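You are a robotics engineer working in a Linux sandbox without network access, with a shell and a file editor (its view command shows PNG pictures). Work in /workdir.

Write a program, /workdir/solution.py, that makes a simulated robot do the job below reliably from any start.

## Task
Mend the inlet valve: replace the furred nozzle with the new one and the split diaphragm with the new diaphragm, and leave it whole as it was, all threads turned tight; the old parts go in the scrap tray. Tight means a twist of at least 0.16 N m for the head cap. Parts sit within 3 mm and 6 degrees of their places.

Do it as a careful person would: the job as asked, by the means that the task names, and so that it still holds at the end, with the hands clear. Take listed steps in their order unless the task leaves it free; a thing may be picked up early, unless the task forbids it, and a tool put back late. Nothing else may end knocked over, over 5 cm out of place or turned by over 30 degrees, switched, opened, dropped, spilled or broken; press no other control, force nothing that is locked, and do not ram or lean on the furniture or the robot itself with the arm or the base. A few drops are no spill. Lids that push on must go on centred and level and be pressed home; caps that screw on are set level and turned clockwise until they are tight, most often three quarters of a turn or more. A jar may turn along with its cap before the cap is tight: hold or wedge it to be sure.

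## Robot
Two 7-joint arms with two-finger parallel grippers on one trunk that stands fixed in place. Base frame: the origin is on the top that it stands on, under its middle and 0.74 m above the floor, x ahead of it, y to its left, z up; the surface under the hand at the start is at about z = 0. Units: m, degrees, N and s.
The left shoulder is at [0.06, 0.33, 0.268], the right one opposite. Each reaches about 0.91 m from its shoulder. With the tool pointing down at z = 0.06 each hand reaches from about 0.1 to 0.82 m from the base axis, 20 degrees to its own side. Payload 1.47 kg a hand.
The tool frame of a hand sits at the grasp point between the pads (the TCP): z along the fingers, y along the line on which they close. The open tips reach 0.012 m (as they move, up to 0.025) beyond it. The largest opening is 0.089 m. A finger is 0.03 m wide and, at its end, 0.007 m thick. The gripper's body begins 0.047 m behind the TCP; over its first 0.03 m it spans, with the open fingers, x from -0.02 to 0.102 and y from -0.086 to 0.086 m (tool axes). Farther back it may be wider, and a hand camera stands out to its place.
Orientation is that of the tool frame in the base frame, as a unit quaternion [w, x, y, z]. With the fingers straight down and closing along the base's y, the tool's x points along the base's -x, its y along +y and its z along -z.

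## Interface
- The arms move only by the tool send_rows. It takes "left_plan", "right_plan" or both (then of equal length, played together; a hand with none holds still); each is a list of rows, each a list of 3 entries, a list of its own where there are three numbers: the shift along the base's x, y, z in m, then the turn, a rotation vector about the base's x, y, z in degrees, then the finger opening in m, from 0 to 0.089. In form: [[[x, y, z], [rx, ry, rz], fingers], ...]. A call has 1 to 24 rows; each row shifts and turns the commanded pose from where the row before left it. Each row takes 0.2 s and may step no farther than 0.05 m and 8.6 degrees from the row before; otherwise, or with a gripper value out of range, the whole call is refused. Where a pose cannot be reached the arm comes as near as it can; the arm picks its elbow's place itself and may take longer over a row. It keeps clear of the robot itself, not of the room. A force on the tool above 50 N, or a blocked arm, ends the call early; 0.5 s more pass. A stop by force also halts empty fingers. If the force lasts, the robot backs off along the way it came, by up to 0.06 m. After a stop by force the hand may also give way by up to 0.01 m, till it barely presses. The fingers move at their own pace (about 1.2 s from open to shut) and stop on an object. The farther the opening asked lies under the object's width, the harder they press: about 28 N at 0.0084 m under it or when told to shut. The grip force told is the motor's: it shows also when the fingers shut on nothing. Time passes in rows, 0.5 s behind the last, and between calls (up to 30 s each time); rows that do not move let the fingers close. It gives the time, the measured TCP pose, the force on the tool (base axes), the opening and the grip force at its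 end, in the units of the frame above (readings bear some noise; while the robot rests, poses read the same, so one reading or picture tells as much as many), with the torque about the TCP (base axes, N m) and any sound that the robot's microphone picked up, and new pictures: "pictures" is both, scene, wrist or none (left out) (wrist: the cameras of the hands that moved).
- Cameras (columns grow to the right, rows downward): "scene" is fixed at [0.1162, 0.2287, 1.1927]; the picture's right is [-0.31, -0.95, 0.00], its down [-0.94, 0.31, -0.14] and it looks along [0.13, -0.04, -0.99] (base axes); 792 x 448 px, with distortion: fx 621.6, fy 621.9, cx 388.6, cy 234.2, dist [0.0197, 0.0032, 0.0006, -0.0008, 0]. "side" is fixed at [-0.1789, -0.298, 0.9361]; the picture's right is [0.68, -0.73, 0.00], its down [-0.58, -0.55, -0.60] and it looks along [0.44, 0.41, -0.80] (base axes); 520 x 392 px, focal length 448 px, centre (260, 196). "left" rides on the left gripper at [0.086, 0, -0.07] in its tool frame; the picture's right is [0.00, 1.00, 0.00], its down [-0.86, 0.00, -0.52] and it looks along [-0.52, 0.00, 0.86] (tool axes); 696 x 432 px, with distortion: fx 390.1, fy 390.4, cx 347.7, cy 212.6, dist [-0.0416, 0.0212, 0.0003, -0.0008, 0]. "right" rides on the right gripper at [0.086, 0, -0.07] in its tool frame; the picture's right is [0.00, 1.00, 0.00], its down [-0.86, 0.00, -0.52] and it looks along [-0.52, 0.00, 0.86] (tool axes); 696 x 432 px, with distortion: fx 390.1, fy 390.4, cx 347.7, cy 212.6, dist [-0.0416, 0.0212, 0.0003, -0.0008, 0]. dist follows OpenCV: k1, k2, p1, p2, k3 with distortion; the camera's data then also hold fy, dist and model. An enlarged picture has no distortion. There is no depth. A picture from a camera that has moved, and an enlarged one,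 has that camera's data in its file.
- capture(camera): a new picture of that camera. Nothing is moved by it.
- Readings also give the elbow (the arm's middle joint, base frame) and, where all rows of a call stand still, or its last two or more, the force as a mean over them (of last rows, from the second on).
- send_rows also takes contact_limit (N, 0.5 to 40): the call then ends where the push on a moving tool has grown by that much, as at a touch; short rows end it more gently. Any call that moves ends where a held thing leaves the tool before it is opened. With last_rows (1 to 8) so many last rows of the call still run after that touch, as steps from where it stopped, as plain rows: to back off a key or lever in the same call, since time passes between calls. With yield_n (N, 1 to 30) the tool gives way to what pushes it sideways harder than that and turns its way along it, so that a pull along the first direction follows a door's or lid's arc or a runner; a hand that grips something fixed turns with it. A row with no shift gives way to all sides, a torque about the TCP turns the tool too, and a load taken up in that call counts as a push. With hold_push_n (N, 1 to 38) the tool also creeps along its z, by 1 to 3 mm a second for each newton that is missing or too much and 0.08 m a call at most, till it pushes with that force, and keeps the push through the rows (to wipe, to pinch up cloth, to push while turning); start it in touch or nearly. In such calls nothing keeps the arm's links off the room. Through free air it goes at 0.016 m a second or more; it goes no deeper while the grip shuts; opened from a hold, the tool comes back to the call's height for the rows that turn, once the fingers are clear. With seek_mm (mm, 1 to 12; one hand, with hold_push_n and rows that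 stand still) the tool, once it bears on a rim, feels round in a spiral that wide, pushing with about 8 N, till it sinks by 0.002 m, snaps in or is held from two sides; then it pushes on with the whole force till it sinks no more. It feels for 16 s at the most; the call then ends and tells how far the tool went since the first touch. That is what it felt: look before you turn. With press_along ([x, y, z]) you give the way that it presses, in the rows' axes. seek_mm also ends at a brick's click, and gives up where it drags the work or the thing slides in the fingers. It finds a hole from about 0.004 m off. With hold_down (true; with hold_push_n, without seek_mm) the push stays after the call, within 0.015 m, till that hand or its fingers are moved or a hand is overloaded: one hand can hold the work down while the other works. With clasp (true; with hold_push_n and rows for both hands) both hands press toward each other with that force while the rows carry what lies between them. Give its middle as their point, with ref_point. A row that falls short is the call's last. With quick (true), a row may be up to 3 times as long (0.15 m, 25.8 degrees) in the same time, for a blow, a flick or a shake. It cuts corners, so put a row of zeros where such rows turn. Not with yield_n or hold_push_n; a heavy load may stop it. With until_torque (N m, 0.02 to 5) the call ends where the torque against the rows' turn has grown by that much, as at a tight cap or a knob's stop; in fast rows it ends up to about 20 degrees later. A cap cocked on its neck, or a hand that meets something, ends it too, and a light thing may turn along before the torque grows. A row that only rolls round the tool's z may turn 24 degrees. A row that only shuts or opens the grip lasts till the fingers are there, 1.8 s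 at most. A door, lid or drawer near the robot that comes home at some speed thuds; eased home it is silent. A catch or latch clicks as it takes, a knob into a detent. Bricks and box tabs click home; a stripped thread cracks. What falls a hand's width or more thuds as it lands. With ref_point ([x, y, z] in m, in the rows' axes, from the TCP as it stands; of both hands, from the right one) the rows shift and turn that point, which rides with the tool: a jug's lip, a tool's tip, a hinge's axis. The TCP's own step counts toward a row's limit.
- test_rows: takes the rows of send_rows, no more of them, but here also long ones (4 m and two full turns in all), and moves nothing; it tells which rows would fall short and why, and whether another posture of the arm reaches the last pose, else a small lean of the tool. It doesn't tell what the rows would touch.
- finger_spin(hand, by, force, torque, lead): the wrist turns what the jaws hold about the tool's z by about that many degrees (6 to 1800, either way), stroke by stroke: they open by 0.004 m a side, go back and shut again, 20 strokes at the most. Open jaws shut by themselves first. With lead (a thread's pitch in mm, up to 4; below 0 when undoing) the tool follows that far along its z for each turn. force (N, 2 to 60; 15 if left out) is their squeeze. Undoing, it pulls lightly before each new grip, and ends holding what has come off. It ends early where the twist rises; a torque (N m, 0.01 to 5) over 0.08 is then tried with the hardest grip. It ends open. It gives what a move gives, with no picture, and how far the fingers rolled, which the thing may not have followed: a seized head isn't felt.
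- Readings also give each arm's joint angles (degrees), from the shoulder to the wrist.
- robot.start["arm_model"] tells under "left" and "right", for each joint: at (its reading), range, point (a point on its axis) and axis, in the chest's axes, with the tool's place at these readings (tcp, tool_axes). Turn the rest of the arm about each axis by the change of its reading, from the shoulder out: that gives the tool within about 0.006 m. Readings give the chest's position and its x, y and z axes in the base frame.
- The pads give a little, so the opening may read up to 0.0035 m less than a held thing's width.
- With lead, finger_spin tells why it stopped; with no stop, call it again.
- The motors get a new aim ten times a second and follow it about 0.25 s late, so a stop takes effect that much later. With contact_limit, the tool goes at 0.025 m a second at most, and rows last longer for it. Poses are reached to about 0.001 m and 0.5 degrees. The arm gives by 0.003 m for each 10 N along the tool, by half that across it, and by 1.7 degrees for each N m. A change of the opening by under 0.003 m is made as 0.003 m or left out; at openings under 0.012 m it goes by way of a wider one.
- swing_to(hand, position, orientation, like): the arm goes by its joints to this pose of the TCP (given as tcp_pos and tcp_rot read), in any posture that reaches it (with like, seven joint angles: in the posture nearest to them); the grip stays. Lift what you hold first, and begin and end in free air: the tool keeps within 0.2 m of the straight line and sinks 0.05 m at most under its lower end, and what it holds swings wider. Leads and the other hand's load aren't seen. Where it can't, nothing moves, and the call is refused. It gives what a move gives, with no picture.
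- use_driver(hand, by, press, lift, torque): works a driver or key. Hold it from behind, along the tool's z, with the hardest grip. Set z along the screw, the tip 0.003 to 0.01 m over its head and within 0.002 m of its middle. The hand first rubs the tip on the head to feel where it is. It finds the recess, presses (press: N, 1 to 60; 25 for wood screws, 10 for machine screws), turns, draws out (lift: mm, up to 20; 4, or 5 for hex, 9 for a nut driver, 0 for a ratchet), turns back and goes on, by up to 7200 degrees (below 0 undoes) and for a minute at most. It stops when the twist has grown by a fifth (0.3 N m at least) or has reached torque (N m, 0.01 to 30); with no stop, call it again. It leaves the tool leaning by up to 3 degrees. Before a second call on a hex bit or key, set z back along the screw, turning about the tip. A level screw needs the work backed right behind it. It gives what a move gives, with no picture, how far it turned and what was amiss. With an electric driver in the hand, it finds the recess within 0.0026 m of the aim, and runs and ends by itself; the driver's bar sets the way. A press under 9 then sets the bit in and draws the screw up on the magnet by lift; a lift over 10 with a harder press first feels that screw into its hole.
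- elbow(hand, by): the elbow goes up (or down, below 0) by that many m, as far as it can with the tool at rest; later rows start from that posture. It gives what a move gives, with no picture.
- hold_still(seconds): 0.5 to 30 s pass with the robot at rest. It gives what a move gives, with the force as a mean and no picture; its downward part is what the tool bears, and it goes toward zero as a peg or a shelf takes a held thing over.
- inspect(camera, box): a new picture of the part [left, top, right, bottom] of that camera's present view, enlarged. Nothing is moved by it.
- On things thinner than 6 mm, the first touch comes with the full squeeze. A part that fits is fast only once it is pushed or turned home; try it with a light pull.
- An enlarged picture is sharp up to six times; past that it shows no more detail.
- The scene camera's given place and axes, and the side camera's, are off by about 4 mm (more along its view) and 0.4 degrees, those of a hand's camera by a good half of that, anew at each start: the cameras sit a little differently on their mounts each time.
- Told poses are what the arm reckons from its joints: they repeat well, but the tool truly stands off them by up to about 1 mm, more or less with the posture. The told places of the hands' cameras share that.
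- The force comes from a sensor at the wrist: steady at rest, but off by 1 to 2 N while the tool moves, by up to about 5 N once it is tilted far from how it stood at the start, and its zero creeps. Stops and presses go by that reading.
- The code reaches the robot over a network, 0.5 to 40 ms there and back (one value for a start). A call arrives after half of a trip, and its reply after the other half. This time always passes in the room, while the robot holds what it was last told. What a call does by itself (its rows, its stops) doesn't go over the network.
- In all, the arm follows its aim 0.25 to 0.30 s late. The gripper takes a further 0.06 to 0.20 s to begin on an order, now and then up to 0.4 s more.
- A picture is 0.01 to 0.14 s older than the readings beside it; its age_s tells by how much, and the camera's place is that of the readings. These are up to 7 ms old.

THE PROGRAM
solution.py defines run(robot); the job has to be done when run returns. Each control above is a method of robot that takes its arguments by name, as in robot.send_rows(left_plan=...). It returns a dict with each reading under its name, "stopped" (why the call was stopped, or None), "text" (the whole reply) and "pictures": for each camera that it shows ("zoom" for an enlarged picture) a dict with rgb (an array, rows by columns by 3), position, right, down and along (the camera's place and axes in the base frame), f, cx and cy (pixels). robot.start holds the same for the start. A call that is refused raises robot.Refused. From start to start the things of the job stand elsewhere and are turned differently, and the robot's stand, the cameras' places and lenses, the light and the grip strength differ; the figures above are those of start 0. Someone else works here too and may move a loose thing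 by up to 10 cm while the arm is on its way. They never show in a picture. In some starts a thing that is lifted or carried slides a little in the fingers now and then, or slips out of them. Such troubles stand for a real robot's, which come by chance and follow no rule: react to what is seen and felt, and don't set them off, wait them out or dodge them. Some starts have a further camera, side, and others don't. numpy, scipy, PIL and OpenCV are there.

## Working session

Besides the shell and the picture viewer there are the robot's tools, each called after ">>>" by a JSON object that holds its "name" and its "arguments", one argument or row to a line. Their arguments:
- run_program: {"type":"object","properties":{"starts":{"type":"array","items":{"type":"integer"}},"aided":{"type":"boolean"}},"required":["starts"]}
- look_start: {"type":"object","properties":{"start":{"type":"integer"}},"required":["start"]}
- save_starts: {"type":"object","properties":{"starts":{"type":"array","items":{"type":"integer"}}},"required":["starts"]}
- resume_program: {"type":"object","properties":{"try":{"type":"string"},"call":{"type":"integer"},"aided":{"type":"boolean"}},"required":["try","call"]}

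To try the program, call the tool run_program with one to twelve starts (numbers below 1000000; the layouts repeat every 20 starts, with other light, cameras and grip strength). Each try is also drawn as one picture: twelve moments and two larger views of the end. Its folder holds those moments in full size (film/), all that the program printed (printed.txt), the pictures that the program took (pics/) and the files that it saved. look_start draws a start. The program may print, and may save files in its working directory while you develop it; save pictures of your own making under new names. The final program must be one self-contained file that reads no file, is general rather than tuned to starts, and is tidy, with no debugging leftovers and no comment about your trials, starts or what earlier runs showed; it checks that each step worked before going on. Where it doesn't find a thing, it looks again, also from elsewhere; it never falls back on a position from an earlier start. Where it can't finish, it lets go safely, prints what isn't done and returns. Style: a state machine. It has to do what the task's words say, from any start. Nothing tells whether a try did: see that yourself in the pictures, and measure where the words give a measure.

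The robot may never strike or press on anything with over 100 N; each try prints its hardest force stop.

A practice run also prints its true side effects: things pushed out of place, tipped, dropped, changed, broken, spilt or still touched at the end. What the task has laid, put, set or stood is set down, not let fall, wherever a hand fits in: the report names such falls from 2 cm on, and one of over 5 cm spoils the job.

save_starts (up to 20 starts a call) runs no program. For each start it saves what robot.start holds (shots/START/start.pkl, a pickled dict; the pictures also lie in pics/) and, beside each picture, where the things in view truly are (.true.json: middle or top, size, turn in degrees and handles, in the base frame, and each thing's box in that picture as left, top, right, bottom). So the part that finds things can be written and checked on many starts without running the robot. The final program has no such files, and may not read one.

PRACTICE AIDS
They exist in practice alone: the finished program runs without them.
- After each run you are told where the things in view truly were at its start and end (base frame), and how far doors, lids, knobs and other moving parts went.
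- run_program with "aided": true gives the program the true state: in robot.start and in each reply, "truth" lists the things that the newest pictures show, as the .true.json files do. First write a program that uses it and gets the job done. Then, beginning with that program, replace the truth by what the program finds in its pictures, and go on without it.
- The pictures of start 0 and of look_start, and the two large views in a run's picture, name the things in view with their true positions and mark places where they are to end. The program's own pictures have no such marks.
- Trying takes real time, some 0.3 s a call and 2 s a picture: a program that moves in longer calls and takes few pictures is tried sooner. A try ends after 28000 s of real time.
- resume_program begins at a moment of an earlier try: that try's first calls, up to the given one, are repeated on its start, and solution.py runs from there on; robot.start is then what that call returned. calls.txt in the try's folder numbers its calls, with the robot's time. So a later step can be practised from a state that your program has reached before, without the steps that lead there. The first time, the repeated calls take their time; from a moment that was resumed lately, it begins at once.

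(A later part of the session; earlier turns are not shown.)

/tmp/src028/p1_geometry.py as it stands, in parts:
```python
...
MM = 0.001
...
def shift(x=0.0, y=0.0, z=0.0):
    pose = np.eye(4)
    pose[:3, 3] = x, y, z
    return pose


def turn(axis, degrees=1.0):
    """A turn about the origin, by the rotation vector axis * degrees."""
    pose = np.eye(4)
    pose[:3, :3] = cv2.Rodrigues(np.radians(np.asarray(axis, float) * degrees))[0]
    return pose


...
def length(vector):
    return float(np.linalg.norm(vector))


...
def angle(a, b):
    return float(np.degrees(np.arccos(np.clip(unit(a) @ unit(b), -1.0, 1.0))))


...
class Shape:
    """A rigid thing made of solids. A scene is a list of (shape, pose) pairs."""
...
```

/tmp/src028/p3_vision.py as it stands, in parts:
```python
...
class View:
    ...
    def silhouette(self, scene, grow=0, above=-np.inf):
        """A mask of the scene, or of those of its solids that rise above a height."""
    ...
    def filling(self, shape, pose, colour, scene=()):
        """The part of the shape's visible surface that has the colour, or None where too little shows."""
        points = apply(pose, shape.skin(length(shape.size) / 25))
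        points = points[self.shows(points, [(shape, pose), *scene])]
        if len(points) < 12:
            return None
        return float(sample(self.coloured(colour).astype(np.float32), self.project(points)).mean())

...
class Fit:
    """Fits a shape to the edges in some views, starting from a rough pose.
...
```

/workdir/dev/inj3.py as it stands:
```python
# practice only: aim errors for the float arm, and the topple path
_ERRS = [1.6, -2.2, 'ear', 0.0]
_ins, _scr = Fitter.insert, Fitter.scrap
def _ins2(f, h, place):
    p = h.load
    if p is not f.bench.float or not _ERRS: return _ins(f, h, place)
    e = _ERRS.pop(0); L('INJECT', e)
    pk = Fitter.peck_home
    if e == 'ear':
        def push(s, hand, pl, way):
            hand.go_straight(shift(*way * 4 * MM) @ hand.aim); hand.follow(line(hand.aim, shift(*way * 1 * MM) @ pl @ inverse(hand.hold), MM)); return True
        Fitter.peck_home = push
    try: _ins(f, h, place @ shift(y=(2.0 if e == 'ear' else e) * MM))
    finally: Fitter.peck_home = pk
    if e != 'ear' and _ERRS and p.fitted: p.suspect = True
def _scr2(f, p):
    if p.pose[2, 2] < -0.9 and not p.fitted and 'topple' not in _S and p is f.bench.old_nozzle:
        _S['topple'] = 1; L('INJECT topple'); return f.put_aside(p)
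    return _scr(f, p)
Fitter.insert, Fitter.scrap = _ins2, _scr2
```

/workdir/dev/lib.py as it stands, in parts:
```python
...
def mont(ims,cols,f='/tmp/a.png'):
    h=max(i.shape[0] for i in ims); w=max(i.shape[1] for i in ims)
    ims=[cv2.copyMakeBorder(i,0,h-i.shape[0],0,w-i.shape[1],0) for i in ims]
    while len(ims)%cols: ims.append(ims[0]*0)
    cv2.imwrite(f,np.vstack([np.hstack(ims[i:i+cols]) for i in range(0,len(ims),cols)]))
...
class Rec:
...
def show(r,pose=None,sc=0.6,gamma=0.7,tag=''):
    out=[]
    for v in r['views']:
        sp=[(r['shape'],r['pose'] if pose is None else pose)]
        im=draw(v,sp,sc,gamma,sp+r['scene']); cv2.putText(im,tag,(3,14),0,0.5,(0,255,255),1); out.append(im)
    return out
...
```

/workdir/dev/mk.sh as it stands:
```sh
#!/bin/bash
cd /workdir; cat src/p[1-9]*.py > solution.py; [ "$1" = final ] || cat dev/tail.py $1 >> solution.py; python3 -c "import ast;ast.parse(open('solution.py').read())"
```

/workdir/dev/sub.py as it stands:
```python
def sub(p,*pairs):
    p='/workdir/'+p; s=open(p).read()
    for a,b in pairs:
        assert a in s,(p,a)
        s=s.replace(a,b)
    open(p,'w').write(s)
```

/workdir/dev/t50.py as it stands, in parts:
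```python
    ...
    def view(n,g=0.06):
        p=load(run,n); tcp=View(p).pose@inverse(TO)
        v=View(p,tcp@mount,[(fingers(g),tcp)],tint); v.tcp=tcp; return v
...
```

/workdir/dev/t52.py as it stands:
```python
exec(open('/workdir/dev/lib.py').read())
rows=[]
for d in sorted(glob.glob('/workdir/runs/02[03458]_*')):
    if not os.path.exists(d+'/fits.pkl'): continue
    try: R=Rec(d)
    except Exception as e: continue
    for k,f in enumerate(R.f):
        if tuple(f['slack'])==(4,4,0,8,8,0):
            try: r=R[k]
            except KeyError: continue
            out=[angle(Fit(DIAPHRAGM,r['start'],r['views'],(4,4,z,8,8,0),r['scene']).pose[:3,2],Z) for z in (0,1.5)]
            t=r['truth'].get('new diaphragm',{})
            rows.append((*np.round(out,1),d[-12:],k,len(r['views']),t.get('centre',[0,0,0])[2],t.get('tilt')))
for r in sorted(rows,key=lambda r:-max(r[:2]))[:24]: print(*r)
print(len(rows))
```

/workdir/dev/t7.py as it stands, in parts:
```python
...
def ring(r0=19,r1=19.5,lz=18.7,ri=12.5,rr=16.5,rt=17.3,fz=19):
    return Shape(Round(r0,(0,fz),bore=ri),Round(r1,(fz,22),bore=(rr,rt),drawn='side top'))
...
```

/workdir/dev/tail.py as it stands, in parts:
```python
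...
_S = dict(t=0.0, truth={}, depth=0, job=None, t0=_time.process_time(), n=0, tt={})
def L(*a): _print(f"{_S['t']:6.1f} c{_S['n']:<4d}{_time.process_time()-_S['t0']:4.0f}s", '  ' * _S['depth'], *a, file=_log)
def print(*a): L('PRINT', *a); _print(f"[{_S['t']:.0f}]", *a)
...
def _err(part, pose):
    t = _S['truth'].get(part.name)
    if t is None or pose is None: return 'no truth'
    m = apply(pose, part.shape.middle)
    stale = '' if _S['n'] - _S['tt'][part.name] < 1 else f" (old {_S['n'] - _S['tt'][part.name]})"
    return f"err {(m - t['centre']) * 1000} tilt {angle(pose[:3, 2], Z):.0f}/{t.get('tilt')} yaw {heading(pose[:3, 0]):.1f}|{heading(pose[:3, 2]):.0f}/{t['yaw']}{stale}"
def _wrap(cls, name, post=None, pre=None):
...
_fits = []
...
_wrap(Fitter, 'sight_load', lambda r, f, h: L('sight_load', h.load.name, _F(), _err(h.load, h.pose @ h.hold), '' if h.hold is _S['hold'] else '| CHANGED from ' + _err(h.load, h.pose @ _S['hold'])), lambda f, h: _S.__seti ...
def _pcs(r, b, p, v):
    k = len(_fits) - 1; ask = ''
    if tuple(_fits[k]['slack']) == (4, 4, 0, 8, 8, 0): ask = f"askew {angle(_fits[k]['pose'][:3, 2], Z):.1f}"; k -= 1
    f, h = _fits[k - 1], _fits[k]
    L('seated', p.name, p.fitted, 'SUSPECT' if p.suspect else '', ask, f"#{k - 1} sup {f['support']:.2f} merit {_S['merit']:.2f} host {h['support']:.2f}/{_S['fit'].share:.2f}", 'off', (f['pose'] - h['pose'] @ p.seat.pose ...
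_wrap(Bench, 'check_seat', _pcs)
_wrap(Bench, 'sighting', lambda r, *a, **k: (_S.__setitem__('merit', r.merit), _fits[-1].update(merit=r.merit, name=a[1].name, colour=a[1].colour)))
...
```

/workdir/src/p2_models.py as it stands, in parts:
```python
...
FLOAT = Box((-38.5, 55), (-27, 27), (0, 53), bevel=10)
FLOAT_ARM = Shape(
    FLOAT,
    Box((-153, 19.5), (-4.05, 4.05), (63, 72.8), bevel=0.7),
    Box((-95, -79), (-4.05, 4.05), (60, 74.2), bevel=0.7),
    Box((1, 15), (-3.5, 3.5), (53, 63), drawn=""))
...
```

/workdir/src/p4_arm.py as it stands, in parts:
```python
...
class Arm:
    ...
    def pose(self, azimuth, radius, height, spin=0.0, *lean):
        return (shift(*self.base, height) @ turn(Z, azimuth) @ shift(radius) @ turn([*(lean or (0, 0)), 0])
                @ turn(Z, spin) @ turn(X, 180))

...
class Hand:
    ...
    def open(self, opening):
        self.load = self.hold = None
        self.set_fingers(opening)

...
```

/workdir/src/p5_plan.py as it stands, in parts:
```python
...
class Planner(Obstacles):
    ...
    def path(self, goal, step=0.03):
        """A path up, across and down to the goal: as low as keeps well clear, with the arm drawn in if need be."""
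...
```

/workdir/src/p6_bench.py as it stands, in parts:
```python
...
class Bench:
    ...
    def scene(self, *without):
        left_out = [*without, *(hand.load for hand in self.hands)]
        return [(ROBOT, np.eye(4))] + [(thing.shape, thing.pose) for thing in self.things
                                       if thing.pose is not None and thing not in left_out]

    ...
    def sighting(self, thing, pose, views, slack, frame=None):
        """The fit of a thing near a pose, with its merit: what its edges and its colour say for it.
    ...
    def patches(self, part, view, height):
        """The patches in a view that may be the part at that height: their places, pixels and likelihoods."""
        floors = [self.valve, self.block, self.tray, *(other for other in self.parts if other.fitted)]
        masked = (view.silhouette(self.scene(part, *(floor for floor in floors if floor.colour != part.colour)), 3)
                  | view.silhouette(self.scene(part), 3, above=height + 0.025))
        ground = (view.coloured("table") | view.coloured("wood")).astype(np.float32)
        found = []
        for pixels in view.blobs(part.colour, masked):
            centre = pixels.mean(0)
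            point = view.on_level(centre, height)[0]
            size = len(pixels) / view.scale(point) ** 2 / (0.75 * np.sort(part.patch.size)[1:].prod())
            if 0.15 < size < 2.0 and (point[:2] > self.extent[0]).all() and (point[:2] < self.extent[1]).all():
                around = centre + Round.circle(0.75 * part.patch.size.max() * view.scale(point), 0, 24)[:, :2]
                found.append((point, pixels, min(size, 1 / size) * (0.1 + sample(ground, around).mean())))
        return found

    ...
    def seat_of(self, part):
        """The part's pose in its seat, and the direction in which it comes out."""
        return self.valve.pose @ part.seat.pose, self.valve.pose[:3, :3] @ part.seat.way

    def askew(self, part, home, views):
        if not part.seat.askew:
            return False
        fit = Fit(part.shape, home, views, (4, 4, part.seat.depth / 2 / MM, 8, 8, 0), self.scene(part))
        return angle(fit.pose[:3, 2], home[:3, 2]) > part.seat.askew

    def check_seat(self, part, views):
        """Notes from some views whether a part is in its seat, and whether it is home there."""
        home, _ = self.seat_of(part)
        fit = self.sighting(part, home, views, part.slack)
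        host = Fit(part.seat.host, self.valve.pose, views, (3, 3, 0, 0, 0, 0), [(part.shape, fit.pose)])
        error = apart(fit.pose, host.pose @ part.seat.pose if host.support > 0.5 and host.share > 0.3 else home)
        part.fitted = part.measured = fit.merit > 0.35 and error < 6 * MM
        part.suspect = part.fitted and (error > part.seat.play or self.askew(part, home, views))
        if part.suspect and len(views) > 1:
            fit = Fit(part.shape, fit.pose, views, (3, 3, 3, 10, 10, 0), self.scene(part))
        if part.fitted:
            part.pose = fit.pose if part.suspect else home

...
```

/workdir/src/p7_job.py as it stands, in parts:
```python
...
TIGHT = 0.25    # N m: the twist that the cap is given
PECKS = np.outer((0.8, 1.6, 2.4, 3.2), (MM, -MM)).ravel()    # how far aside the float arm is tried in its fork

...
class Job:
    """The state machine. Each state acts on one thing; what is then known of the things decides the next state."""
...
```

```bash
cd /workdir; for s in 114 119 107 60; do echo "#### $s"; awk '/== FIT float/{on=1} /== FIT pivot/{on=0} on' runs/030_start$s/log.txt | grep -v "choose\|place \|closed\|sight_load\|sight_loose\|examine \|locate\|calibrate" | sed 's/right p=.*//; s/left p=.*//' | cut -c1-7,19-190 | head -44; done
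```

```text
#### 114
 828.3  == FIT float arm
 841.3  INJECT 1.6
 850.1  sight_seat float arm #120 sup 0.81 share 0.97 merit -1.00 moved [-0.1  0.1  0.   0.   0.   0. ] valve err [0.  0.4] yaw 0.43
 856.1  feel True left [ 0.6 -0.1 17.7] F [ 1.1  0.3 -0.4] 
 860.8  feel True left [ 0.2  0.7 17.6] F [ 1.   0.8 -0.8] 
 865.8  feel True left [-0.4 -0.7 17.2] F [ 0.6  0.2 -1.5] 
 870.7  feel True left [-0.2  0.8 17.1] F [ 1.   0.8 -0.1] 
 878.3  feel True left [-0.1 -0.6  3.6] F [ 0.6  0.2 -0.8] 
 882.3  seated float arm True   #127 sup 0.64 merit 0.80 host 0.98/0.72 off [146.  147.8] [-0.3  0. ] err [ -49.3   98.1 -109.9] tilt 0/0 yaw 0.4|0/-89.0
 882.3  == PUT_ASIDE float arm
 885.8    sight_seat float arm #129 sup 0.92 share 0.64 merit -1.00 moved [-0.2 -0.6  0.   0.   0.   0. ] valve err [-0.2 -0.2] yaw 0.43
 905.3  feel True left [0.4 0.5 6.2] F [ 0.8  0.2 -0.6] 
 909.3  == FIT float arm
 918.1  INJECT -2.2
 926.9  sight_seat float arm #133 sup 0.73 share 0.51 merit -1.00 moved [0.7 0.2 0.  0.  0.  0. ] valve err [0.5 0. ] yaw 0.43
 932.9  feel True left [-0.2 -0.2 17.4] F [ 1.   0.8 -0.4] 
 940.6  feel True left [0.  0.1 3.5] F [ 0.7 -0.5  0.1] 
 944.6  seated float arm True   #137 sup 0.81 merit 0.83 host 0.97/0.70 off [146.4 147.9] [-0.6  0.5] err [ -49.1   98.1 -109.9] tilt 0/0 yaw 0.4|0/-90.0
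 944.6  == PUT_ASIDE float arm
 948.0    sight_seat float arm #139 sup 0.90 share 0.61 merit -1.00 moved [-1.1 -0.4  0.   0.   0.   0. ] valve err [-0.6 -0.4] yaw 0.43
 967.6  feel True left [-0.4 -0.4  6.1] F [ 0.9  0.8 -0.1] 
 971.6  last fit #141 sup 0.90 share 0.72 merit 0.24 moved [0.2 0.2 0.  0.  0.  0.3]
 971.6  PRINT Could not put the float arm aside: the float arm is not where it was.
 971.6  == FIND float arm
 984.5  examined float arm True #142.. 0:0.63 0:0.03 90:0.02 90:0.03 90:0.07 90:0.03 0:0.07 5:0.00 90:0.07 90:0.02 90:0.01 90:0.00 134:0.00 144:0.02 142:0.00 165:0.00 133:0.00 136
 984.5  == FIT float arm
1007.2  INJECT ear
1016.2  sight_seat float arm #175 sup 0.76 share 0.50 merit -1.00 moved [1.6 0.7 0.  0.  0.  0. ] valve err [1.  0.4] yaw 0.43
1022.4  feel True left [ 0.6 -0.5 17.7] F [ 0.7  0.4 -1.3] 
1031.5  seated float arm False   #177 sup 0.61 merit 0.26 host 0.67/0.26 off [5.1 1.4] [3.7 1.2] err [  1.1  -0.5 -10.9] tilt 0/7 yaw -89.3|0/-90.0
1031.5  == FIND float arm
1040.3  seated float arm True SUSPECT  #180 sup 0.75 merit 0.37 host 0.84/0.97 off [142.  155.2] [-1.  0.] err [ -53.1   96.  -120.9] tilt 0/7 yaw 0.4|0/-90.0
1040.3  == PUT_ASIDE float arm
1049.3    sight_seat float arm #182 sup 0.73 share 0.69 merit -1.00 moved [ 0.4 -1.5  0.   0.   0.   0. ] valve err [ 1.4 -1.1] yaw 0.43
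1068.5  feel True left [0.1 0.9 6.5] F [0.8 0.4 0.2] 
1072.2  == FIT float arm
1081.0  INJECT 0.0
1089.9  sight_seat float arm #186 sup 0.85 share 0.90 merit -1.00 moved [-1.1  1.4  0.   0.   0.   0. ] valve err [0.2 0.3] yaw 0.43
1098.7  feel True left [-0.2 -0.2  3. ] F [ 1.   0.6 -0.5] 
1102.7  seated float arm True   #189 sup 0.58 merit 0.80 host 0.99/0.72 off [145.8 148. ] [-0.3  0.1] err [ -49.1   98.  -109.9] tilt 0/0 yaw 0.4|0/-90.0
#### 119
 794.2  == FIT float arm
 805.4  INJECT 1.6
 810.9  sight_seat float arm #131 sup 0.80 share 0.44 merit -1.00 moved [0.8 0.2 0.  0.  0.  0. ] valve err [1.3 0.2] yaw -0.00
 816.4  feel True left [ 0.5  0.3 18.7] F [-0.1 -0.6  0.4] 
 820.9  feel True left [ 0.4 -0.  19.2] F [-0.3 -1.1  1.5] 
 825.2  feel True left [-0.1 -0.1 19.5] F [-0.1 -0.8  0.7] 
 829.3  feel True left [ 0.2  0.1 19.4] F [ 0.1 -0.6  0.4] 
 836.7  feel True left [-0.5 -0.2  4.4] F [-0.2 -0.9  0.9] 
 840.6  seated float arm True   #138 sup 0.91 merit 0.88 host 0.97/0.67 off [147.1 146.4] [-0.5  0. ] err [ -48.1   98.2 -109.9] tilt 0/0 yaw -0.0|0/-90.0
 840.6  == PUT_ASIDE float arm
 843.6    sight_seat float arm #140 sup 0.88 share 0.55 merit -1.00 moved [-0.4  0.4  0.   0.   0.   0. ] valve err [0.9 0.6] yaw -0.00
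 860.1  feel True left [-0.2 -0.   5.8] F [-0.1 -0.9  0.9] 
 864.0  == FIT float arm
 872.4  INJECT -2.2
 878.4  sight_seat float arm #144 sup 0.75 share 0.77 merit -1.00 moved [ 0.1 -0.   0.   0.   0.   0. ] valve err [1.  0.6] yaw -0.00
 884.1  feel True left [ 0.2  0.8 17.9] F [-0.2 -1.2  1.5] 
 889.7  feel True left [-0.4 -0.6 18. ] F [-0.2 -0.8 -0.3] 
 894.3  feel True left [ 0.3 -0.4 17.4] F [-0.1 -0.7  0.4] 
 901.8  feel True left [0.4 0.2 3.3] F [-0.2 -0.9  1.1] 
 905.6  seated float arm True   #150 sup 0.73 merit 0.74 host 0.98/0.69 off [147.2 146.2] [ 0.5 -0.3] err [ -47.5   97.2 -110.9] tilt 0/1 yaw -0.0|0/-90.0
 905.6  == PUT_ASIDE float arm
 908.6    sight_seat float arm #152 sup 0.86 share 0.61 merit -1.00 moved [-0.2 -0.2  0.   0.   0.   0. ] valve err [0.8 0.3] yaw -0.00
 924.4  feel True left [-0.7 -0.3  8.5] F [-0.1 -0.8  0.5] 
 928.2  last fit #154 sup 0.93 share 0.69 merit 0.28 moved [-0.5 -0.3  0.   0.   0.  -0.4]
 928.2  PRINT Could not put the float arm aside: the float arm is not where it was.
 928.2  == FIND float arm
 938.9  examined float arm True #155.. 99:0.01 90:0.14 90:0.11 90:0.08 0:0.03 0:0.78 90:0.12 90:0.06 90:0.12 90:0.04 0:0.34 0:0.07 150:0.01 156:0.01 141:0.00 132:0.02 141:0.01 152
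 938.9  == FIT float arm
 959.8  INJECT ear
 965.7  sight_seat float arm #187 sup 0.85 share 0.69 merit -1.00 moved [-0.4  0.4  0.   0.   0.   0. ] valve err [0.4 0.8] yaw -0.00
 971.4  feel True left [ 0.1  0.6 17.9] F [-0.1 -1.1  1.1] 
 981.0  seated float arm False   #189 sup 0.64 merit 0.20 host 0.40/0.14 off [ 3.2 -0.8] [ 3.5 -1. ] err [  1.9   0.8 -10.9] tilt 0/7 yaw -89.9|0/-90.0
 981.0  == FIND float arm
 989.6  seated float arm False   #191 sup 0.67 merit 0.35 host 0.72/0.93 off [ 1. -1.] [1.6 0.3] err [ -1.    2.1 -10.9] tilt 0/7 yaw -88.8|0/-90.0
1000.0  examined float arm False #193..  [60 fits, best 0.23] err [ 0.9  1.9 -5.8] tilt 0/7 yaw -90.0|-72/-90.0
1034.8  examined float arm False #253..  [60 fits, best 0.09] err [ 0.9  1.9 -5.8] tilt 0/7 yaw -90.0|-72/-90.0
1066.6  examined float arm False #313..  [60 fits, best 0.14] err [ 0.9  1.9 -5.8] tilt 0/7 yaw -90.0|-72/-90.0
1132.7  examined float arm False #375.. 98:0.00 79:0.01 91:0.00 90:0.01 86:0.00 95:0.00 89:0.00 106:0.00 8:0.00 4:0.00 7:0.00 9:0.00 135:0.00 132:0.00 140:0.00 143:0.00 131:0.01 1
1170.2  examined float arm False #455.. 139:0.00 139:0.00 139:0.00 139:0.00 139:0.00 90:0.00 90:0.00 90:0.00 90:0.00 0:0.00 0:0.00 0:0.00 0:0.00 90:0.00 90:0.00 90:0.00 90:0.00 13
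1201.7  examined float arm False #536.. 151:0.06 134:0.01 142:0.03 155:0.11 129:0.02 127:0.05 128:0.00 141:0.03 87:0.01 95:0.16 101:0.01 93:0.03 15:0.05 15:0.04 81:0.05 108:0.00 9
1236.2  examined float arm False #616.. 90:0.06 85:0.06 84:0.03 90:0.03 149:0.03 148:0.04 12:0.05 6:0.01 82:0.08 86:0.23 88:0.08 89:0.12 137:0.04 142:0.04 6:0.10 10:0.06 146:0.06 
1236.2  last fit #695 sup 0.21 share 0.95 merit 0.06 moved [ -4.6 -56.1   0.    0.    0.   18.9]
1236.2  PRINT Could not find the float arm: the float arm is nowhere to be seen.
1236.2  == FIND float arm
#### 107
 816.2  == FIT float arm
 837.0  INJECT 1.6
 853.0  feel True left [ 0.4  0.1 16.6] F [-0.7 -0.4  0.8] 
 857.9  feel True left [-0.5 -0.  16.7] F [-0.9 -0.3  0.1] 
 862.6  feel True left [ 0.2 -0.2 16.9] F [-1.  -0.6  0.9] 
 867.4  feel True left [ 0.2 -0.1 17.1] F [-1.1 -0.4  0.3] 
 875.0  feel True left [ 0.1 -0.4  2.7] F [-1.1 -0.5  0.5] 
 878.9  seated float arm True   #122 sup 0.62 merit 0.81 host 0.97/0.70 off [147.1 146.5] [ 0.2 -0.3] err [ -48.6   97.9 -109.9] tilt 0/0 yaw -0.1|0/-90.0
 878.9  == PUT_ASIDE float arm
 882.4    sight_seat float arm #124 sup 0.92 share 0.63 merit -1.00 moved [ 0.1 -0.4  0.   0.   0.   0. ] valve err [ 0.3 -0.2] yaw -0.07
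 903.2  feel True left [-0.2  0.7  6.3] F [-0.5 -0.5 -0.2] 
 907.0  == FIT float arm
 915.5  INJECT -2.2
 924.6  sight_seat float arm #128 sup 0.84 share 0.44 merit -1.00 moved [ 1. -0.  0.  0.  0.  0.] valve err [ 1.2 -0.3] yaw -0.07
 930.4  feel True left [ 0.2 -0.  17.2] F [-0.7 -0.6  0.1] 
 935.2  feel True left [ 0.1 -0.2 18.2] F [-0.9 -0.7 -0.3] 
 939.7  feel True left [-0.4 -0.3 17. ] F [-0.8 -0.8  0.5] 
 944.3  feel True left [ 0.4  0.8 17.9] F [-0.8 -1.   1.3] 
 948.8  feel True left [-0.4 -0.4 17.7] F [-0.7 -0.6  0.1] 
 953.6  feel True left [ 0.5 -0.4 17.2] F [-0.9 -0.2  0.1] 
 958.4  feel True left [-0.1  0.5 17.8] F [-0.8 -0.5 -0.3] 
 963.3  feel True left [-0.4 -0.3 17. ] F [-0.8 -0.3  0.3] 
 968.1  feel True left [ 0.3 -0.  17.5] F [-0.8 -1.   1.4] 
 971.0  last fit #138 sup 0.85 share 0.54 merit -1.00 moved [-0.1  0.1 -1.4  0.   0.2  0. ]
 971.0  PRINT Could not fit the float arm: the float arm does not go into its seat.
 971.0  == PUT_ASIDE float arm
 985.4  feel True left [-0.1 -0.   6.6] F [-1.2 -0.4  0.9] 
 989.1  == FIT float arm
 997.6  INJECT ear
1006.7  sight_seat float arm #142 sup 0.75 share 0.81 merit -1.00 moved [-0.2 -0.   0.   0.   0.   0. ] valve err [ 1.  -0.3] yaw -0.07
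1012.4  feel True left [-0.2 -0.1 17.6] F [-0.6 -0.5  1. ] 
1021.4  seated float arm False   #144 sup 0.60 merit 0.30 host 0.76/0.20 off [ 3.4 -0.3] [ 2.7 -0. ] err [  0.6  -0.3 -10.9] tilt 0/7 yaw -90.2|0/-90.0
1021.4  == FIND float arm
1032.3  seated float arm True   #147 sup 0.81 merit 0.48 host 0.68/0.98 off [144.9 149.3] [-0.7 -0.3] err [ -51.6   97.5 -120.9] tilt 0/7 yaw -0.1|0/-90.0
1142.5  == FIT float arm
1151.0  INJECT 0.0
1156.3  sight_seat float arm #169 sup 0.74 share 0.73 merit -1.00 moved [-3.4 -0.2  0.   0.   0.   0. ] valve err [ 0.1 -0. ] yaw -0.07
1165.0  feel True left [ 0.2 -0.   3.2] F [0.1 0.5 1. ] 
1168.7  seated float arm True   #172 sup 0.66 merit 0.85 host 0.97/0.72 off [146.3 146.9] [-0.2  0.2] err [ -49.2   98.2 -109.9] tilt 0/0 yaw -0.1|0/-90.0
#### 60
 822.7  == FIT float arm
 837.6  INJECT 1.6
 846.1  sight_seat float arm #102 sup 0.79 share 0.48 merit -1.00 moved [-0.2 -0.1  0.   0.   0.   0. ] valve err [-0.8  0.2] yaw 0.46
 852.0  feel True left [ 0.3  0.4 17.5] F [ 0.2 -0.2 -0.5] 
 856.7  feel True left [-0.7  0.2 18.1] F [ 0.4 -1.   0.6] 
 861.2  feel True left [ 0.5 -0.5 18. ] F [ 0.3 -0.4 -0.7] 
 866.0  feel True left [ 0.3  0.6 18.1] F [ 0.5 -0.4  0.6] 
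 873.4  feel True left [-0.3 -0.6  3.5] F [ 0.7 -0.7 -0.1] 
 877.2  seated float arm True   #109 sup 0.68 merit 0.85 host 0.98/0.70 off [145.7 148.2] [-0.1  0. ] err [ -49.9   97.9 -109.9] tilt 0/0 yaw 0.5|0/-90.0
 877.2  == PUT_ASIDE float arm
 880.8    sight_seat float arm #111 sup 0.90 share 0.63 merit -1.00 moved [-0.4 -0.7  0.   0.   0.   0. ] valve err [-1.2 -0.4] yaw 0.46
 900.8  feel True left [-0.1  0.4  6.4] F [ 0.5 -0.3 -0.4] 
 904.8  == FIT float arm
 913.8  INJECT -2.2
 922.5  sight_seat float arm #115 sup 0.87 share 0.42 merit -1.00 moved [0.8 0.6 0.  0.  0.  0. ] valve err [-0.4  0.1] yaw 0.46
 928.0  feel True left [ 0.4  0.1 18.5] F [ 0.3 -0.5  0.3] 
 932.7  feel True left [-0.1 -0.5 17.9] F [ 0.5 -0.1 -0.4] 
 937.4  feel True left [-0.6  0.5 18.5] F [0.4 0.4 0. ] 
 945.1  feel True left [ 0.1 -0.2  3.3] F [ 0.4 -0.4  0.1] 
 949.1  seated float arm True   #121 sup 0.83 merit 0.93 host 0.98/0.70 off [145.5 147.7] [-0.7  0.2] err [ -50.1   98.  -109.9] tilt 0/0 yaw 0.5|0/-90.0
 949.1  == PUT_ASIDE float arm
 952.6    sight_seat float arm #123 sup 0.95 share 0.61 merit -1.00 moved [-0.6 -0.   0.   0.   0.   0. ] valve err [-1.   0.1] yaw 0.46
 972.8  feel True left [ 0.7 -0.1  6.2] F [ 0.5  0.1 -0.1] 
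 976.8  == FIT float arm
 985.5  INJECT ear
 994.0  sight_seat float arm #127 sup 0.89 share 0.76 merit -1.00 moved [0.1 0.1 0.  0.  0.  0. ] valve err [-0.9  0.2] yaw 0.46
 999.7  feel True left [-0.3  0.  17.7] F [0.6 0.  0.6] 
1009.1  seated float arm True SUSPECT  #129 sup 0.76 merit 0.37 host 0.87/0.22 off [ 3.6 -0.9] [ 3.2 -0.7] err [  0.4  -0.4 -10.9] tilt 0/7 yaw -89.9|0/-90.0
1015.5  seated float arm False   #131 sup 0.65 merit 0.34 host 0.62/0.84 off [ 1.4 -0.4] [ 0.8 -0. ] err [ -3.8   0.1 -10.9] tilt 0/7 yaw -87.9|0/-90.0
1015.5  == FIND float arm
1025.8  seated float arm False   #133 sup 0.60 merit 0.35 host 0.69/0.90 off [-0.   1.1] [-0.6  0.7] err [ -6.2   0.8 -10.9] tilt 0/7 yaw -86.6|0/-90.0
1038.9  examined float arm False #135.. 88:0.13 85:0.10 88:0.05 84:0.11 133:0.07 140:0.13 153:0.09 151:0.09 92:0.02 94:0.07 95:0.05 88:0.09 132:0.10 144:0.02 147:0.04 141:0.04 11:
1081.4  examined float arm False #215..  [60 fits, best 0.09] err [  0.4  -0.4 -10.9] tilt 0/7 yaw -89.9|0/-90.0
1151.6  examined float arm False #277..  [60 fits, best 0.00] err [  0.4  -0.4 -10.9] tilt 0/7 yaw -89.9|0/-90.0
1195.0  examined float arm False #337..  [60 fits, best 0.00] err [  0.4  -0.4 -10.9] tilt 0/7 yaw -89.9|0/-90.0
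1234.2  examined float arm False #397.. 85:0.04 95:0.04 88:0.07 91:0.10 129:0.10 144:0.04 85:0.09 90:0.10 90:0.04 87:0.07 132:0.05 152:0.07 4:0.08 7:0.07 10:0.03 2:0.11 144:0.07 1
1278.1  examined float arm False #477.. 151:0.07 129:0.06 143:0.20 137:0.07 144:0.07 150:0.11 135:0.09 129:0.07 104:0.09 88:0.08 84:0.09 108:0.07 5:0.12 13:0.25 88:0.07 91:0.16 85
1278.1  last fit #556 sup 0.17 share 0.81 merit 0.05 moved [ 27.2 -26.3   0.    0.    0.   18.3]
1278.1  PRINT Could not find the float arm: the float arm is nowhere to be seen.
1278.1  == FIND float arm
1316.5  seated float arm True SUSPECT  #559 sup 0.69 merit 0.37 host 0.61/0.99 off [146.8  11.4] [0.7 3.5] err [-2.9 -0.6 -4.6] tilt 6/7 yaw -89.5|-96/-90.0
1316.5  == PUT_ASIDE float arm
1327.7    sight_seat float arm #561 sup 0.38 share 0.64 merit -1.00 moved [2.5 1.  0.  0.  0.  0. ] valve err [1.6 1.3] yaw 0.46
1347.4  feel True left [-0.   0.4 10.8] F [ 0.6 -0.3  0.1] 
```

```bash
cd /workdir; cat > dev/t54.py <<'E'
exec(open('/workdir/dev/lib.py').read())
def merit(f,r):
    c=[v.filling(Shape(FLOAT),f.pose,'blue',r['scene']) for v in r['views']]; c=[x for x in c if x is not None]
    return f.weakest*np.sqrt(min((np.mean(c) if c else 0)/0.6,1))
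PERCH=shift(0.045)@turn(Y,6.4)@shift(-0.045)
for d in sorted(glob.glob('/workdir/runs/030_*')+glob.glob('/workdir/runs/02[38]_*')):
    if not os.path.exists(d+'/fits.pkl'): continue
    R=Rec(d)
    for k,f in enumerate(R.f):
        if f.get('name')=='float arm' and abs(f['start'][2,3]-0.110)<1e-4 and f['slack'][2]==0 and f['slack'][5]==3 and abs(f['start'][2,2]-1)<1e-6 and f['slack'][0]<10:
            try: r=R[k]
            except KeyError: continue
            g=Fit(FLOAT_ARM,r['start'],r['views'],(4,4,14,8,8,3),r['scene'])
            p=Fit(FLOAT_ARM,r['start']@PERCH,r['views'],f['slack'],r['scene'])
            t=r['truth'].get('float arm',{})
            print('T',t.get('tilt'),d[-12:],k,len(r['views']),f"d={length(r['views'][0].eye-r['start'][:3,3]):.2f} home {f['support']:.2f}/{f['merit']:.2f} | perch {p.support:.2f}/{merit(p,r):.2f} | free {g.support:.2f}/{merit(g,r):.2f} tilt {angle(g.pose[:3,2],Z):.1f}",flush=True)
E
timeout 570 python3 dev/t54.py > /tmp/t54.txt; grep -v "^T [01] " /tmp/t54.txt; echo; python3 - <<'E'
import re
rows=[l for l in open('/tmp/t54.txt') if l[:4] in('T 0 ','T 1 ')]
print(len(rows))
def v(l): return [float(x) for x in re.findall(r'(\d\.\d\d)/(-?\d\.\d\d)',l) for x in x]
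rows.sort(key=lambda l:v(l)[0]-v(l)[2]); print(''.join(rows[:6]))
rows.sort(key=lambda l:v(l)[1]-v(l)[3]); print(''.join(rows[:4]))
rows.sort(key=lambda l:-float(l.split()[-1])); print(''.join(rows[:4]))
E
```

```text
T 7 023_start107 113 1 d=0.19 home 0.75/0.18 | perch 0.97/0.91 | free 0.98/0.92 tilt 6.4
T 7 023_start107 115 1 d=0.36 home 0.89/0.59 | perch 0.90/0.82 | free 0.90/0.55 tilt 7.2
T 7 030_start107 144 1 d=0.19 home 0.60/0.30 | perch 0.94/0.90 | free 0.95/0.82 tilt 6.5
T 7 030_start107 146 2 d=0.36 home 0.65/0.48 | perch 0.91/0.82 | free 0.92/0.80 tilt 6.8
T 7 030_start107 157 1 d=0.36 home 0.84/0.36 | perch 0.87/0.72 | free 0.88/0.62 tilt 5.6
T 7 030_start114 177 1 d=0.18 home 0.61/0.26 | perch 0.96/0.80 | free 0.99/0.92 tilt 6.3
T 7 030_start114 179 2 d=0.36 home 0.70/0.37 | perch 0.89/0.78 | free 0.90/0.66 tilt 6.6
T 7 030_start119 189 1 d=0.19 home 0.64/0.20 | perch 0.93/0.84 | free 0.83/0.05 tilt 1.0
T 7 030_start119 191 2 d=0.36 home 0.67/0.35 | perch 0.90/0.84 | free 0.88/0.65 tilt 7.2
T 7 030_start119 696 2 d=0.36 home 0.65/0.31 | perch 0.88/0.73 | free 0.87/0.63 tilt 7.1
T 7 030_start119 1200 2 d=0.36 home 0.66/0.33 | perch 0.86/0.68 | free 0.88/0.69 tilt 7.3
T 7 030_start119 1664 2 d=0.36 home 0.69/0.40 | perch 0.87/0.68 | free 0.88/0.71 tilt 6.9
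T 7 /030_start60 129 1 d=0.19 home 0.76/0.37 | perch 0.96/0.85 | free 0.96/0.88 tilt 6.2
T 7 /030_start60 131 2 d=0.19 home 0.65/0.34 | perch 0.90/0.82 | free 0.91/0.80 tilt 6.8
T 7 /030_start60 133 2 d=0.36 home 0.60/0.35 | perch 0.61/0.49 | free 0.87/0.59 tilt 6.9
T 7 /030_start60 557 2 d=0.36 home 0.61/0.37 | perch 0.64/0.54 | free 0.88/0.70 tilt 6.8

48
T 1 /028_start86 403 1 d=0.20 home 0.91/0.42 | perch 0.91/0.90 | free 0.96/0.71 tilt 2.8
T 0 /028_start82 196 1 d=0.35 home 0.92/0.81 | perch 0.88/0.56 | free 0.93/0.71 tilt 0.6
T 0 /023_start68 146 1 d=0.32 home 0.86/0.81 | perch 0.81/0.58 | free 0.88/0.60 tilt 0.4
T 0 /023_start71 177 1 d=0.36 home 0.85/0.66 | perch 0.80/0.29 | free 0.91/0.41 tilt 1.2
T 0 /023_start67 300 1 d=0.36 home 0.83/0.72 | perch 0.77/0.29 | free 0.93/0.40 tilt 3.0
T 0 /028_start86 424 1 d=0.32 home 0.85/0.62 | perch 0.79/0.51 | free 0.85/0.46 tilt 1.1

T 1 /028_start86 403 1 d=0.20 home 0.91/0.42 | perch 0.91/0.90 | free 0.96/0.71 tilt 2.8
T 0 /028_start72 393 1 d=0.18 home 0.93/0.63 | perch 0.77/0.69 | free 0.99/0.98 tilt 0.9
T 0 /028_start91 180 1 d=0.18 home 0.93/0.48 | perch 0.75/0.44 | free 0.98/0.85 tilt 0.7
T 1 /028_start86 405 2 d=0.20 home 0.79/0.56 | perch 0.60/0.51 | free 0.91/0.78 tilt 1.7

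T 0 023_start109 108 1 d=0.37 home 0.88/0.77 | perch 0.79/0.27 | free 0.92/0.45 tilt 3.3
T 0 /023_start67 300 1 d=0.36 home 0.83/0.72 | perch 0.77/0.29 | free 0.93/0.40 tilt 3.0
T 1 /028_start86 403 1 d=0.20 home 0.91/0.42 | perch 0.91/0.90 | free 0.96/0.71 tilt 2.8
T 1 /028_start86 405 2 d=0.20 home 0.79/0.56 | perch 0.60/0.51 | free 0.91/0.78 tilt 1.7
```

```bash
cd /workdir; cat > dev/t55.py <<'E'
exec(open('/workdir/dev/lib.py').read())
ims=[]
for run,k in (('030_start114',141),('030_start119',154)):
    r=Rec(run)[k]; f=Fit(r['shape'],r['start'],r['views'],r['slack'],r['scene'])
    print(f.support,f.weakest,r['views'][0].filling(Shape(FLOAT),f.pose,'blue',r['scene']))
    ims+=show(r,sc=0.9,gamma=1)
mont(ims,2)
vals=[]
for d in sorted(glob.glob('/workdir/runs/0[23]*/log.txt')):
    for l in open(d):
        if 'sight_loose float' in l: vals.append(float(l.split('merit ')[1].split()[0]))
        if 'float arm is not where' in l: print(d[14:26],prev[18:110].strip())
        prev=l
print(len(vals),np.percentile(vals,[0,2,5,10,25,50]))
E
python3 dev/t55.py
```

```text
0.9021739130434783 0.24496020786871828 0.7779097557067871
0.9318181818181818 0.2840471232305097 0.7993015646934509
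020_start66/ last fit #103 sup 0.08 share 0.51 merit 0.00 moved [-8.6  3.3  0.   0.   0.   0.2]
020_start68/ last fit #139 sup 0.73 share 0.72 merit 0.25 moved [-1.4 -1.8  0.   0.   0.  -0.1]
020_start68/ last fit #146 sup 0.71 share 0.75 merit 0.33 moved [-1.2 -0.9  0.   0.   0.  -0.1]
020_start68/ last fit #161 sup 0.74 share 0.74 merit 0.28 moved [-0.7 -1.1  0.   0.   0.   0. ]
020_start68/ last fit #168 sup 0.74 share 0.75 merit 0.31 moved [-1.3 -0.9  0.   0.   0.  -0.3]
023_start60/ last fit #140 sup 0.18 share 0.66 merit 0.04 moved [1.2 7.9 0.  0.  0.  0.6]
025_start69/ last fit #1098 sup 0.46 share 0.76 merit 0.11 moved [3.8 3.5 0.  0.  0.  3.1]
028_start76/ last fit #261 sup 0.26 share 0.70 merit 0.11 moved [-0.4  2.7  0.   0.   0.   0.3]
028_start86/ last fit #316 sup 0.39 share 0.43 merit 0.31 moved [ 1.4  6.4  0.   0.   0.  -2.2]
028_start86/ last fit #373 sup 0.42 share 0.68 merit 0.17 moved [ 0.2  3.9  0.   0.   0.  -0.7]
030_start114 last fit #141 sup 0.90 share 0.72 merit 0.24 moved [0.2 0.2 0.  0.  0.  0.3]
030_start119 last fit #154 sup 0.93 share 0.69 merit 0.28 moved [-0.5 -0.3  0.   0.   0.  -0.4]
127 [0.47 0.56 0.62 0.66 0.8  0.87]
```

View /tmp/a.png

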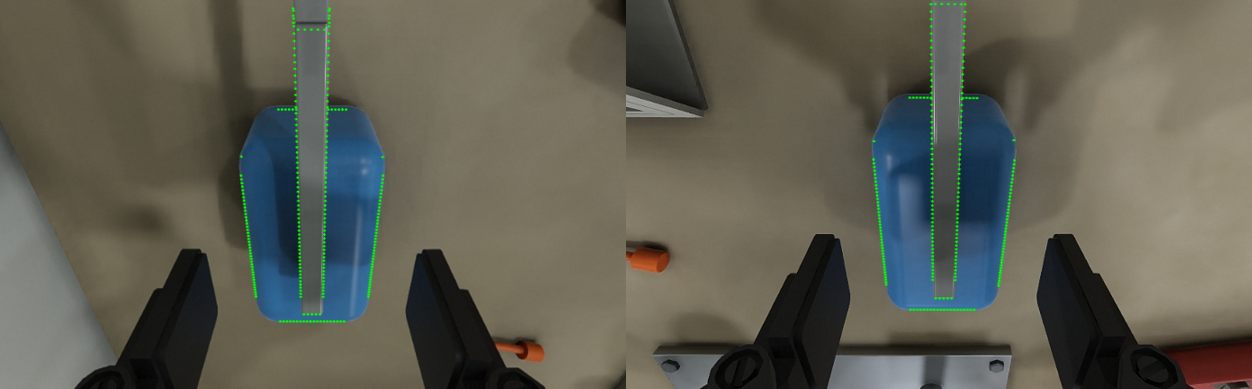

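```bash
cd /workdir; python3 - <<'E'
exec(open('/workdir/dev/sub.py').read())
import glob
p2,p6,p7=(glob.glob(f'src/p{k}*.py')[0] for k in (2,6,7))
sub(p6,
('''    def askew(self, part, home, views):
        if not part.seat.askew:
            return False
        fit = Fit(part.shape, home, views, (4, 4, part.seat.depth / 2 / MM, 8, 8, 0), self.scene(part))
        return angle(fit.pose[:3, 2], home[:3, 2]) > part.seat.askew
''','''    def caught(self, part, home, views):
        """The pose of a part that shows tilted on the rim of its seat, or None."""
        if not part.seat.askew:
            return None
        fit = self.sighting(part, home, views, (4, 4, part.seat.depth / MM, 8, 8, 0 if part.is_round else 3))
        return fit.pose if fit.merit > 0.35 and angle(fit.pose[:3, 2], home[:3, 2]) > part.seat.askew else None
'''),
('''        home, _ = self.seat_of(part)
        fit = self.sighting(part, home, views, part.slack)
''','''        home, _ = self.seat_of(part)
        if (pose := self.caught(part, home, views)) is not None:
            part.pose, part.fitted, part.measured, part.suspect = pose, True, True, True
            return
        fit = self.sighting(part, home, views, part.slack)
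'''),
('''        part.suspect = part.fitted and (error > part.seat.play or self.askew(part, home, views))
''','''        part.suspect = part.fitted and error > part.seat.play
'''),
('''        floors = [self.valve, self.block, self.tray, *(other for other in self.parts if other.fitted)]
        masked = (view.silhouette(self.scene(part, *(floor for floor in floors if floor.colour != part.colour)), 3)
                  | view.silhouette(self.scene(part), 3, above=height + 0.025))
''','''        floors = [floor for floor in (self.block, self.tray, *(other for other in self.parts if other.fitted))
                  if floor.colour != part.colour]
        masked = (view.silhouette(self.scene(part, self.valve, *floors), 3)
                  | view.silhouette(self.scene(part), 3, above=height + 0.025))
'''))
sub(p7,
('''PECKS = np.outer((0.8, 1.6, 2.4, 3.2), (MM, -MM)).ravel()    # how far aside the float arm is tried in its fork''',
 '''PECKS = np.outer(np.arange(0.4, 2.5, 0.4), (MM, -MM)).ravel()    # how far aside the float arm is tried in its fork'''))
E
sed -i 's/for z in (0,1.5)\]/for z in (0,3)]/' dev/t52.py; timeout 500 python3 dev/t52.py | head -12
python3 - <<'E'
s=open('/workdir/dev/tail.py').read()
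a=s.index("def _pcs("); b=s.index("_wrap(Bench, 'check_seat', _pcs)")
s=s[:a]+'''def _pcs(r, b, p, v):
    fs = _fits[_S['k1']:]; f = fs[0]
    L('seated', p.name, p.fitted, 'SUSPECT' if p.suspect else '', f"#{_S['k1']}", ' '.join(f"{angle(x['pose'][:3, 2], x['start'][:3, 2]):.1f}deg:{x['support']:.2f}/{x.get('merit', -1):.2f}" for x in fs), _err(p, p.pose))
'''+s[b:].replace("_wrap(Bench, 'check_seat', _pcs)","_wrap(Bench, 'check_seat', _pcs, lambda *a: _S.__setitem__('k1', len(_fits)))")
open('/workdir/dev/tail.py','w').write(s)
E
cat > dev/inj4.py <<'E'
# practice only: go on from the end of 029_start119, where the furred nozzle stands on its head
_RESUME = ('030_start119', 'SCRAP furred nozzle')
_run0 = Job.run
def _run1(job):
    b = job.bench
    for h in b.hands: h.aim = h.pose; h.opening = h.width
    n = b.old_nozzle; n.fitted = n.measured = False; n.pose = shift(0.5, -0.5, 0.0)
    return _run0(job)
Job.run = _run1
E
cat dev/inj3.py dev/inj4.py > /tmp/inj.py; sed -i "s/^_ERRS = .*/_ERRS = [1.2, 'ear', -1.3, 'ear', 0.0]/" /tmp/inj.py; dev/mk.sh /tmp/inj.py; tail -3 runs/029_start119/calls.txt; grep -n "feel\|==" runs/030_start119/log.txt | head -30 | cut -c1-150
```

```text
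5.5 6.0 /020_start64 96 1 0.148 0
3.4 5.2 /020_start65 79 1 0.148 0
4.2 5.0 /025_start69 1070 2 0.149 4
2.9 4.9 /024_start72 121 1 0.148 0
4.6 3.3 /020_start69 97 1 0.148 0
4.4 4.3 /020_start69 114 1 0.148 0
2.8 4.0 /023_start70 90 1 0.148 0
3.8 4.0 /025_start69 1067 1 0.149 4
3.2 3.7 /025_start87 182 1 0.148 0
3.6 1.5 /028_start76 221 1 0.148 0
1.6 3.5 /024_start78 112 1 0.148 0
2.4 3.2 /028_start72 259 1 0.148 0
400 776.1 s hold_still
401 776.2 s inspect
402 785.4 s send_rows
1:   0.0 c0      0s  == SURVEY valve
8:  40.7 c30    32s  == FIND new nozzle
11:  92.8 c41    39s  == FIND new diaphragm
14: 114.8 c51    47s  == PUT_ASIDE pivot pin
20: 159.2 c68    52s  feel True left [0.5 0.1 7.2] F [0.3 0.  0.8] right p=[363.7 -74.   28.1] az,spin,lean=[40. 35. -0. -0.]
22: 162.9 c72    52s  == PUT_ASIDE float arm
28: 183.6 c86    54s  feel True left [-0.5 -0.1  7.6] F [ 0.3 -0.1  0.3] right p=[ 402.8 -306.1   50.5] az,spin,lean=[  4. 101.  -2.  -1.]
30: 187.4 c90    54s  == UNSCREW head cap
33: 322.1 c191   57s  == PUT_ASIDE head cap
39: 352.4 c205   66s  feel True left [0.1 0.  6.3] F [ 0.  -0.1  0.5] right p=[ 538.1 -238.    32.1] az,spin,lean=[11.  4.  0.  0.]
41: 356.1 c209   66s  == SCRAP split diaphragm
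48: 382.9 c225   69s  feel True left [ 0.2 -0.1  5.7] F [ 0.7 -0.8  1.1] right p=[ 237.9 -468.3   36.6] az,spin,lean=[-38.  -7.   2.  15.]
50: 386.7 c229   69s  == PUT_ASIDE seat ring
56: 414.6 c244   72s  feel True left [-0.7  0.3  6.2] F [ 0.1 -0.1  0.3] right p=[ 411.3 -468.7   30.6] az,spin,lean=[-22.   6.   0.  -0.]
58: 418.3 c248   72s  == SCRAP furred nozzle
65: 445.0 c263   75s  feel True left [ 0.7 -0.   6.1] F [ 0.5 -0.6  1.4] right p=[ 231.8 -402.6   44.2] az,spin,lean=[-23.  -6.   2.  15.]
67: 448.9 c267   76s  == FIT new nozzle
74: 476.3 c283   78s  feel True left [-0.4 -0.3  2.9] F [-0.1 -0.3  0.7] right p=[227.4 -79.9 152.3] az,spin,lean=[56.  4. -0. -0.]
76: 480.2 c287   78s  == FIT seat ring
81: 494.2 c295   80s  == FIND seat ring
84: 505.0 c307   96s  == FIT seat ring
91: 546.3 c323   98s  feel True left [0.2 0.5 3.8] F [-0.3 -0.1  0.7] right p=[230.6 -73.9 153.2] az,spin,lean=[56.  4. -0. -0.]
93: 550.2 c327   98s  == FIT new diaphragm
100: 570.6 c342  100s  feel True left [-0.1 -0.3  4. ] F [-0.7  1.1  1.1] right p=[230.8 -73.4 176.3] az,spin,lean=[56.  4. -2. 30.]
102: 574.5 c346  100s  == FIT head cap
109: 609.8 c362  107s  feel True left [ 0.2 -0.3  3.9] F [-0.1 -0.4  0.9] right p=[230.3 -74.9 160.4] az,spin,lean=[56.  4.  0. -1.]
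111: 613.5 c366  107s  == TIGHTEN head cap
116: 794.2 c486  109s  == FIT float arm
124: 816.4 c501  111s  feel True left [ 0.5  0.3 18.7] F [-0.1 -0.6  0.4] right p=[ 233.5 -221.6  169. ] az,spin,lean=[32. 58.  0. -0.]
126: 820.9 c506  111s  feel True left [ 0.4 -0.  19.2] F [-0.3 -1.1  1.5] right p=[ 234.2 -221.9  169.5] az,spin,lean=[32. 58. -0. -0.]
```

```bash
cd /workdir; python3 - <<'E'
exec(open('/workdir/dev/sub.py').read())
sub('src/p6_bench.py',
('''        fit = self.sighting(part, home, views, (4, 4, part.seat.depth / MM, 8, 8, 0 if part.is_round else 3))
''','''        slack = (4, 4, 0, 8, 8, 0) if part.is_round else (4, 4, part.seat.depth / MM, 8, 8, 3)
        fit = self.sighting(part, home, views, slack)
'''))
sub('dev/inj4.py',("    return _run0(job)","    b.ring.pose = shift(0.558, -0.364); b.cap.pose = shift(0.515, -0.238)\n    for p in (b.ring, b.cap, b.float, b.pin): p.measured = False\n    return _run0(job)"))
E
cat dev/inj3.py dev/inj4.py > /tmp/inj.py; sed -i "s/^_ERRS = .*/_ERRS = [1.2, 'ear', -1.3, 'ear', 0.0]/" /tmp/inj.py; dev/mk.sh /tmp/inj.py
```

```text
(no output)
```

>>> {"name": "resume_program", "arguments": {
  "try": "029_start119",
  "call": 402,
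  "aided": true
}}

```text
start 119: the program ran to its end; ended at 1779 s after 678 calls; force stops 0; side effects: none; picture: runs/031_start119/film.png
truly, at the start (base frame, m): new nozzle middle [0.306, 0.115, 0.014], turned -74.0 degrees; new diaphragm middle [0.133, 0.028, 0.016], turned 163.0 degrees; float arm middle [0.23, -0.173, 0.147], turned -90.0 degrees; pivot pin middle [0.227, -0.135, 0.177], turned -90.0 degrees; head cap middle [0.23, -0.075, 0.141], turned -90.0 degrees; leaflet middle [0.552, 0.083, 0.133], turned -91.0 degrees; scrap tray middle [0.221, -0.437, 0.015], turned -79.0 degrees
truly, at the end (base frame, m): new nozzle middle [0.23, -0.074, 0.127], turned -134.0 degrees; new diaphragm middle [0.229, -0.076, 0.148], turned 169.0 degrees; float arm middle [0.231, -0.173, 0.147], turned -90.0 degrees; pivot pin middle [0.227, -0.136, 0.177], turned -88.0 degrees; head cap middle [0.23, -0.075, 0.142], turned -68.0 degrees; furred nozzle middle [0.225, -0.399, 0.012], turned -120.0 degrees; split diaphragm middle [0.24, -0.471, 0.011], turned 167.0 degrees; scrap tray top [0.221, -0.437, 0.004], turned -79.0 degrees
[978] Could not put the furred nozzle in the scrap tray: the right hand cannot reach its goal.
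[978] Could not put the furred nozzle in the scrap tray: the right hand cannot reach its goal.
[1020] Could not put the furred nozzle in the scrap tray: the furred nozzle slipped out of the fingers.
[1468] Could not fit the float arm: the float arm is not where it was.
[1779] The valve is mended.
```

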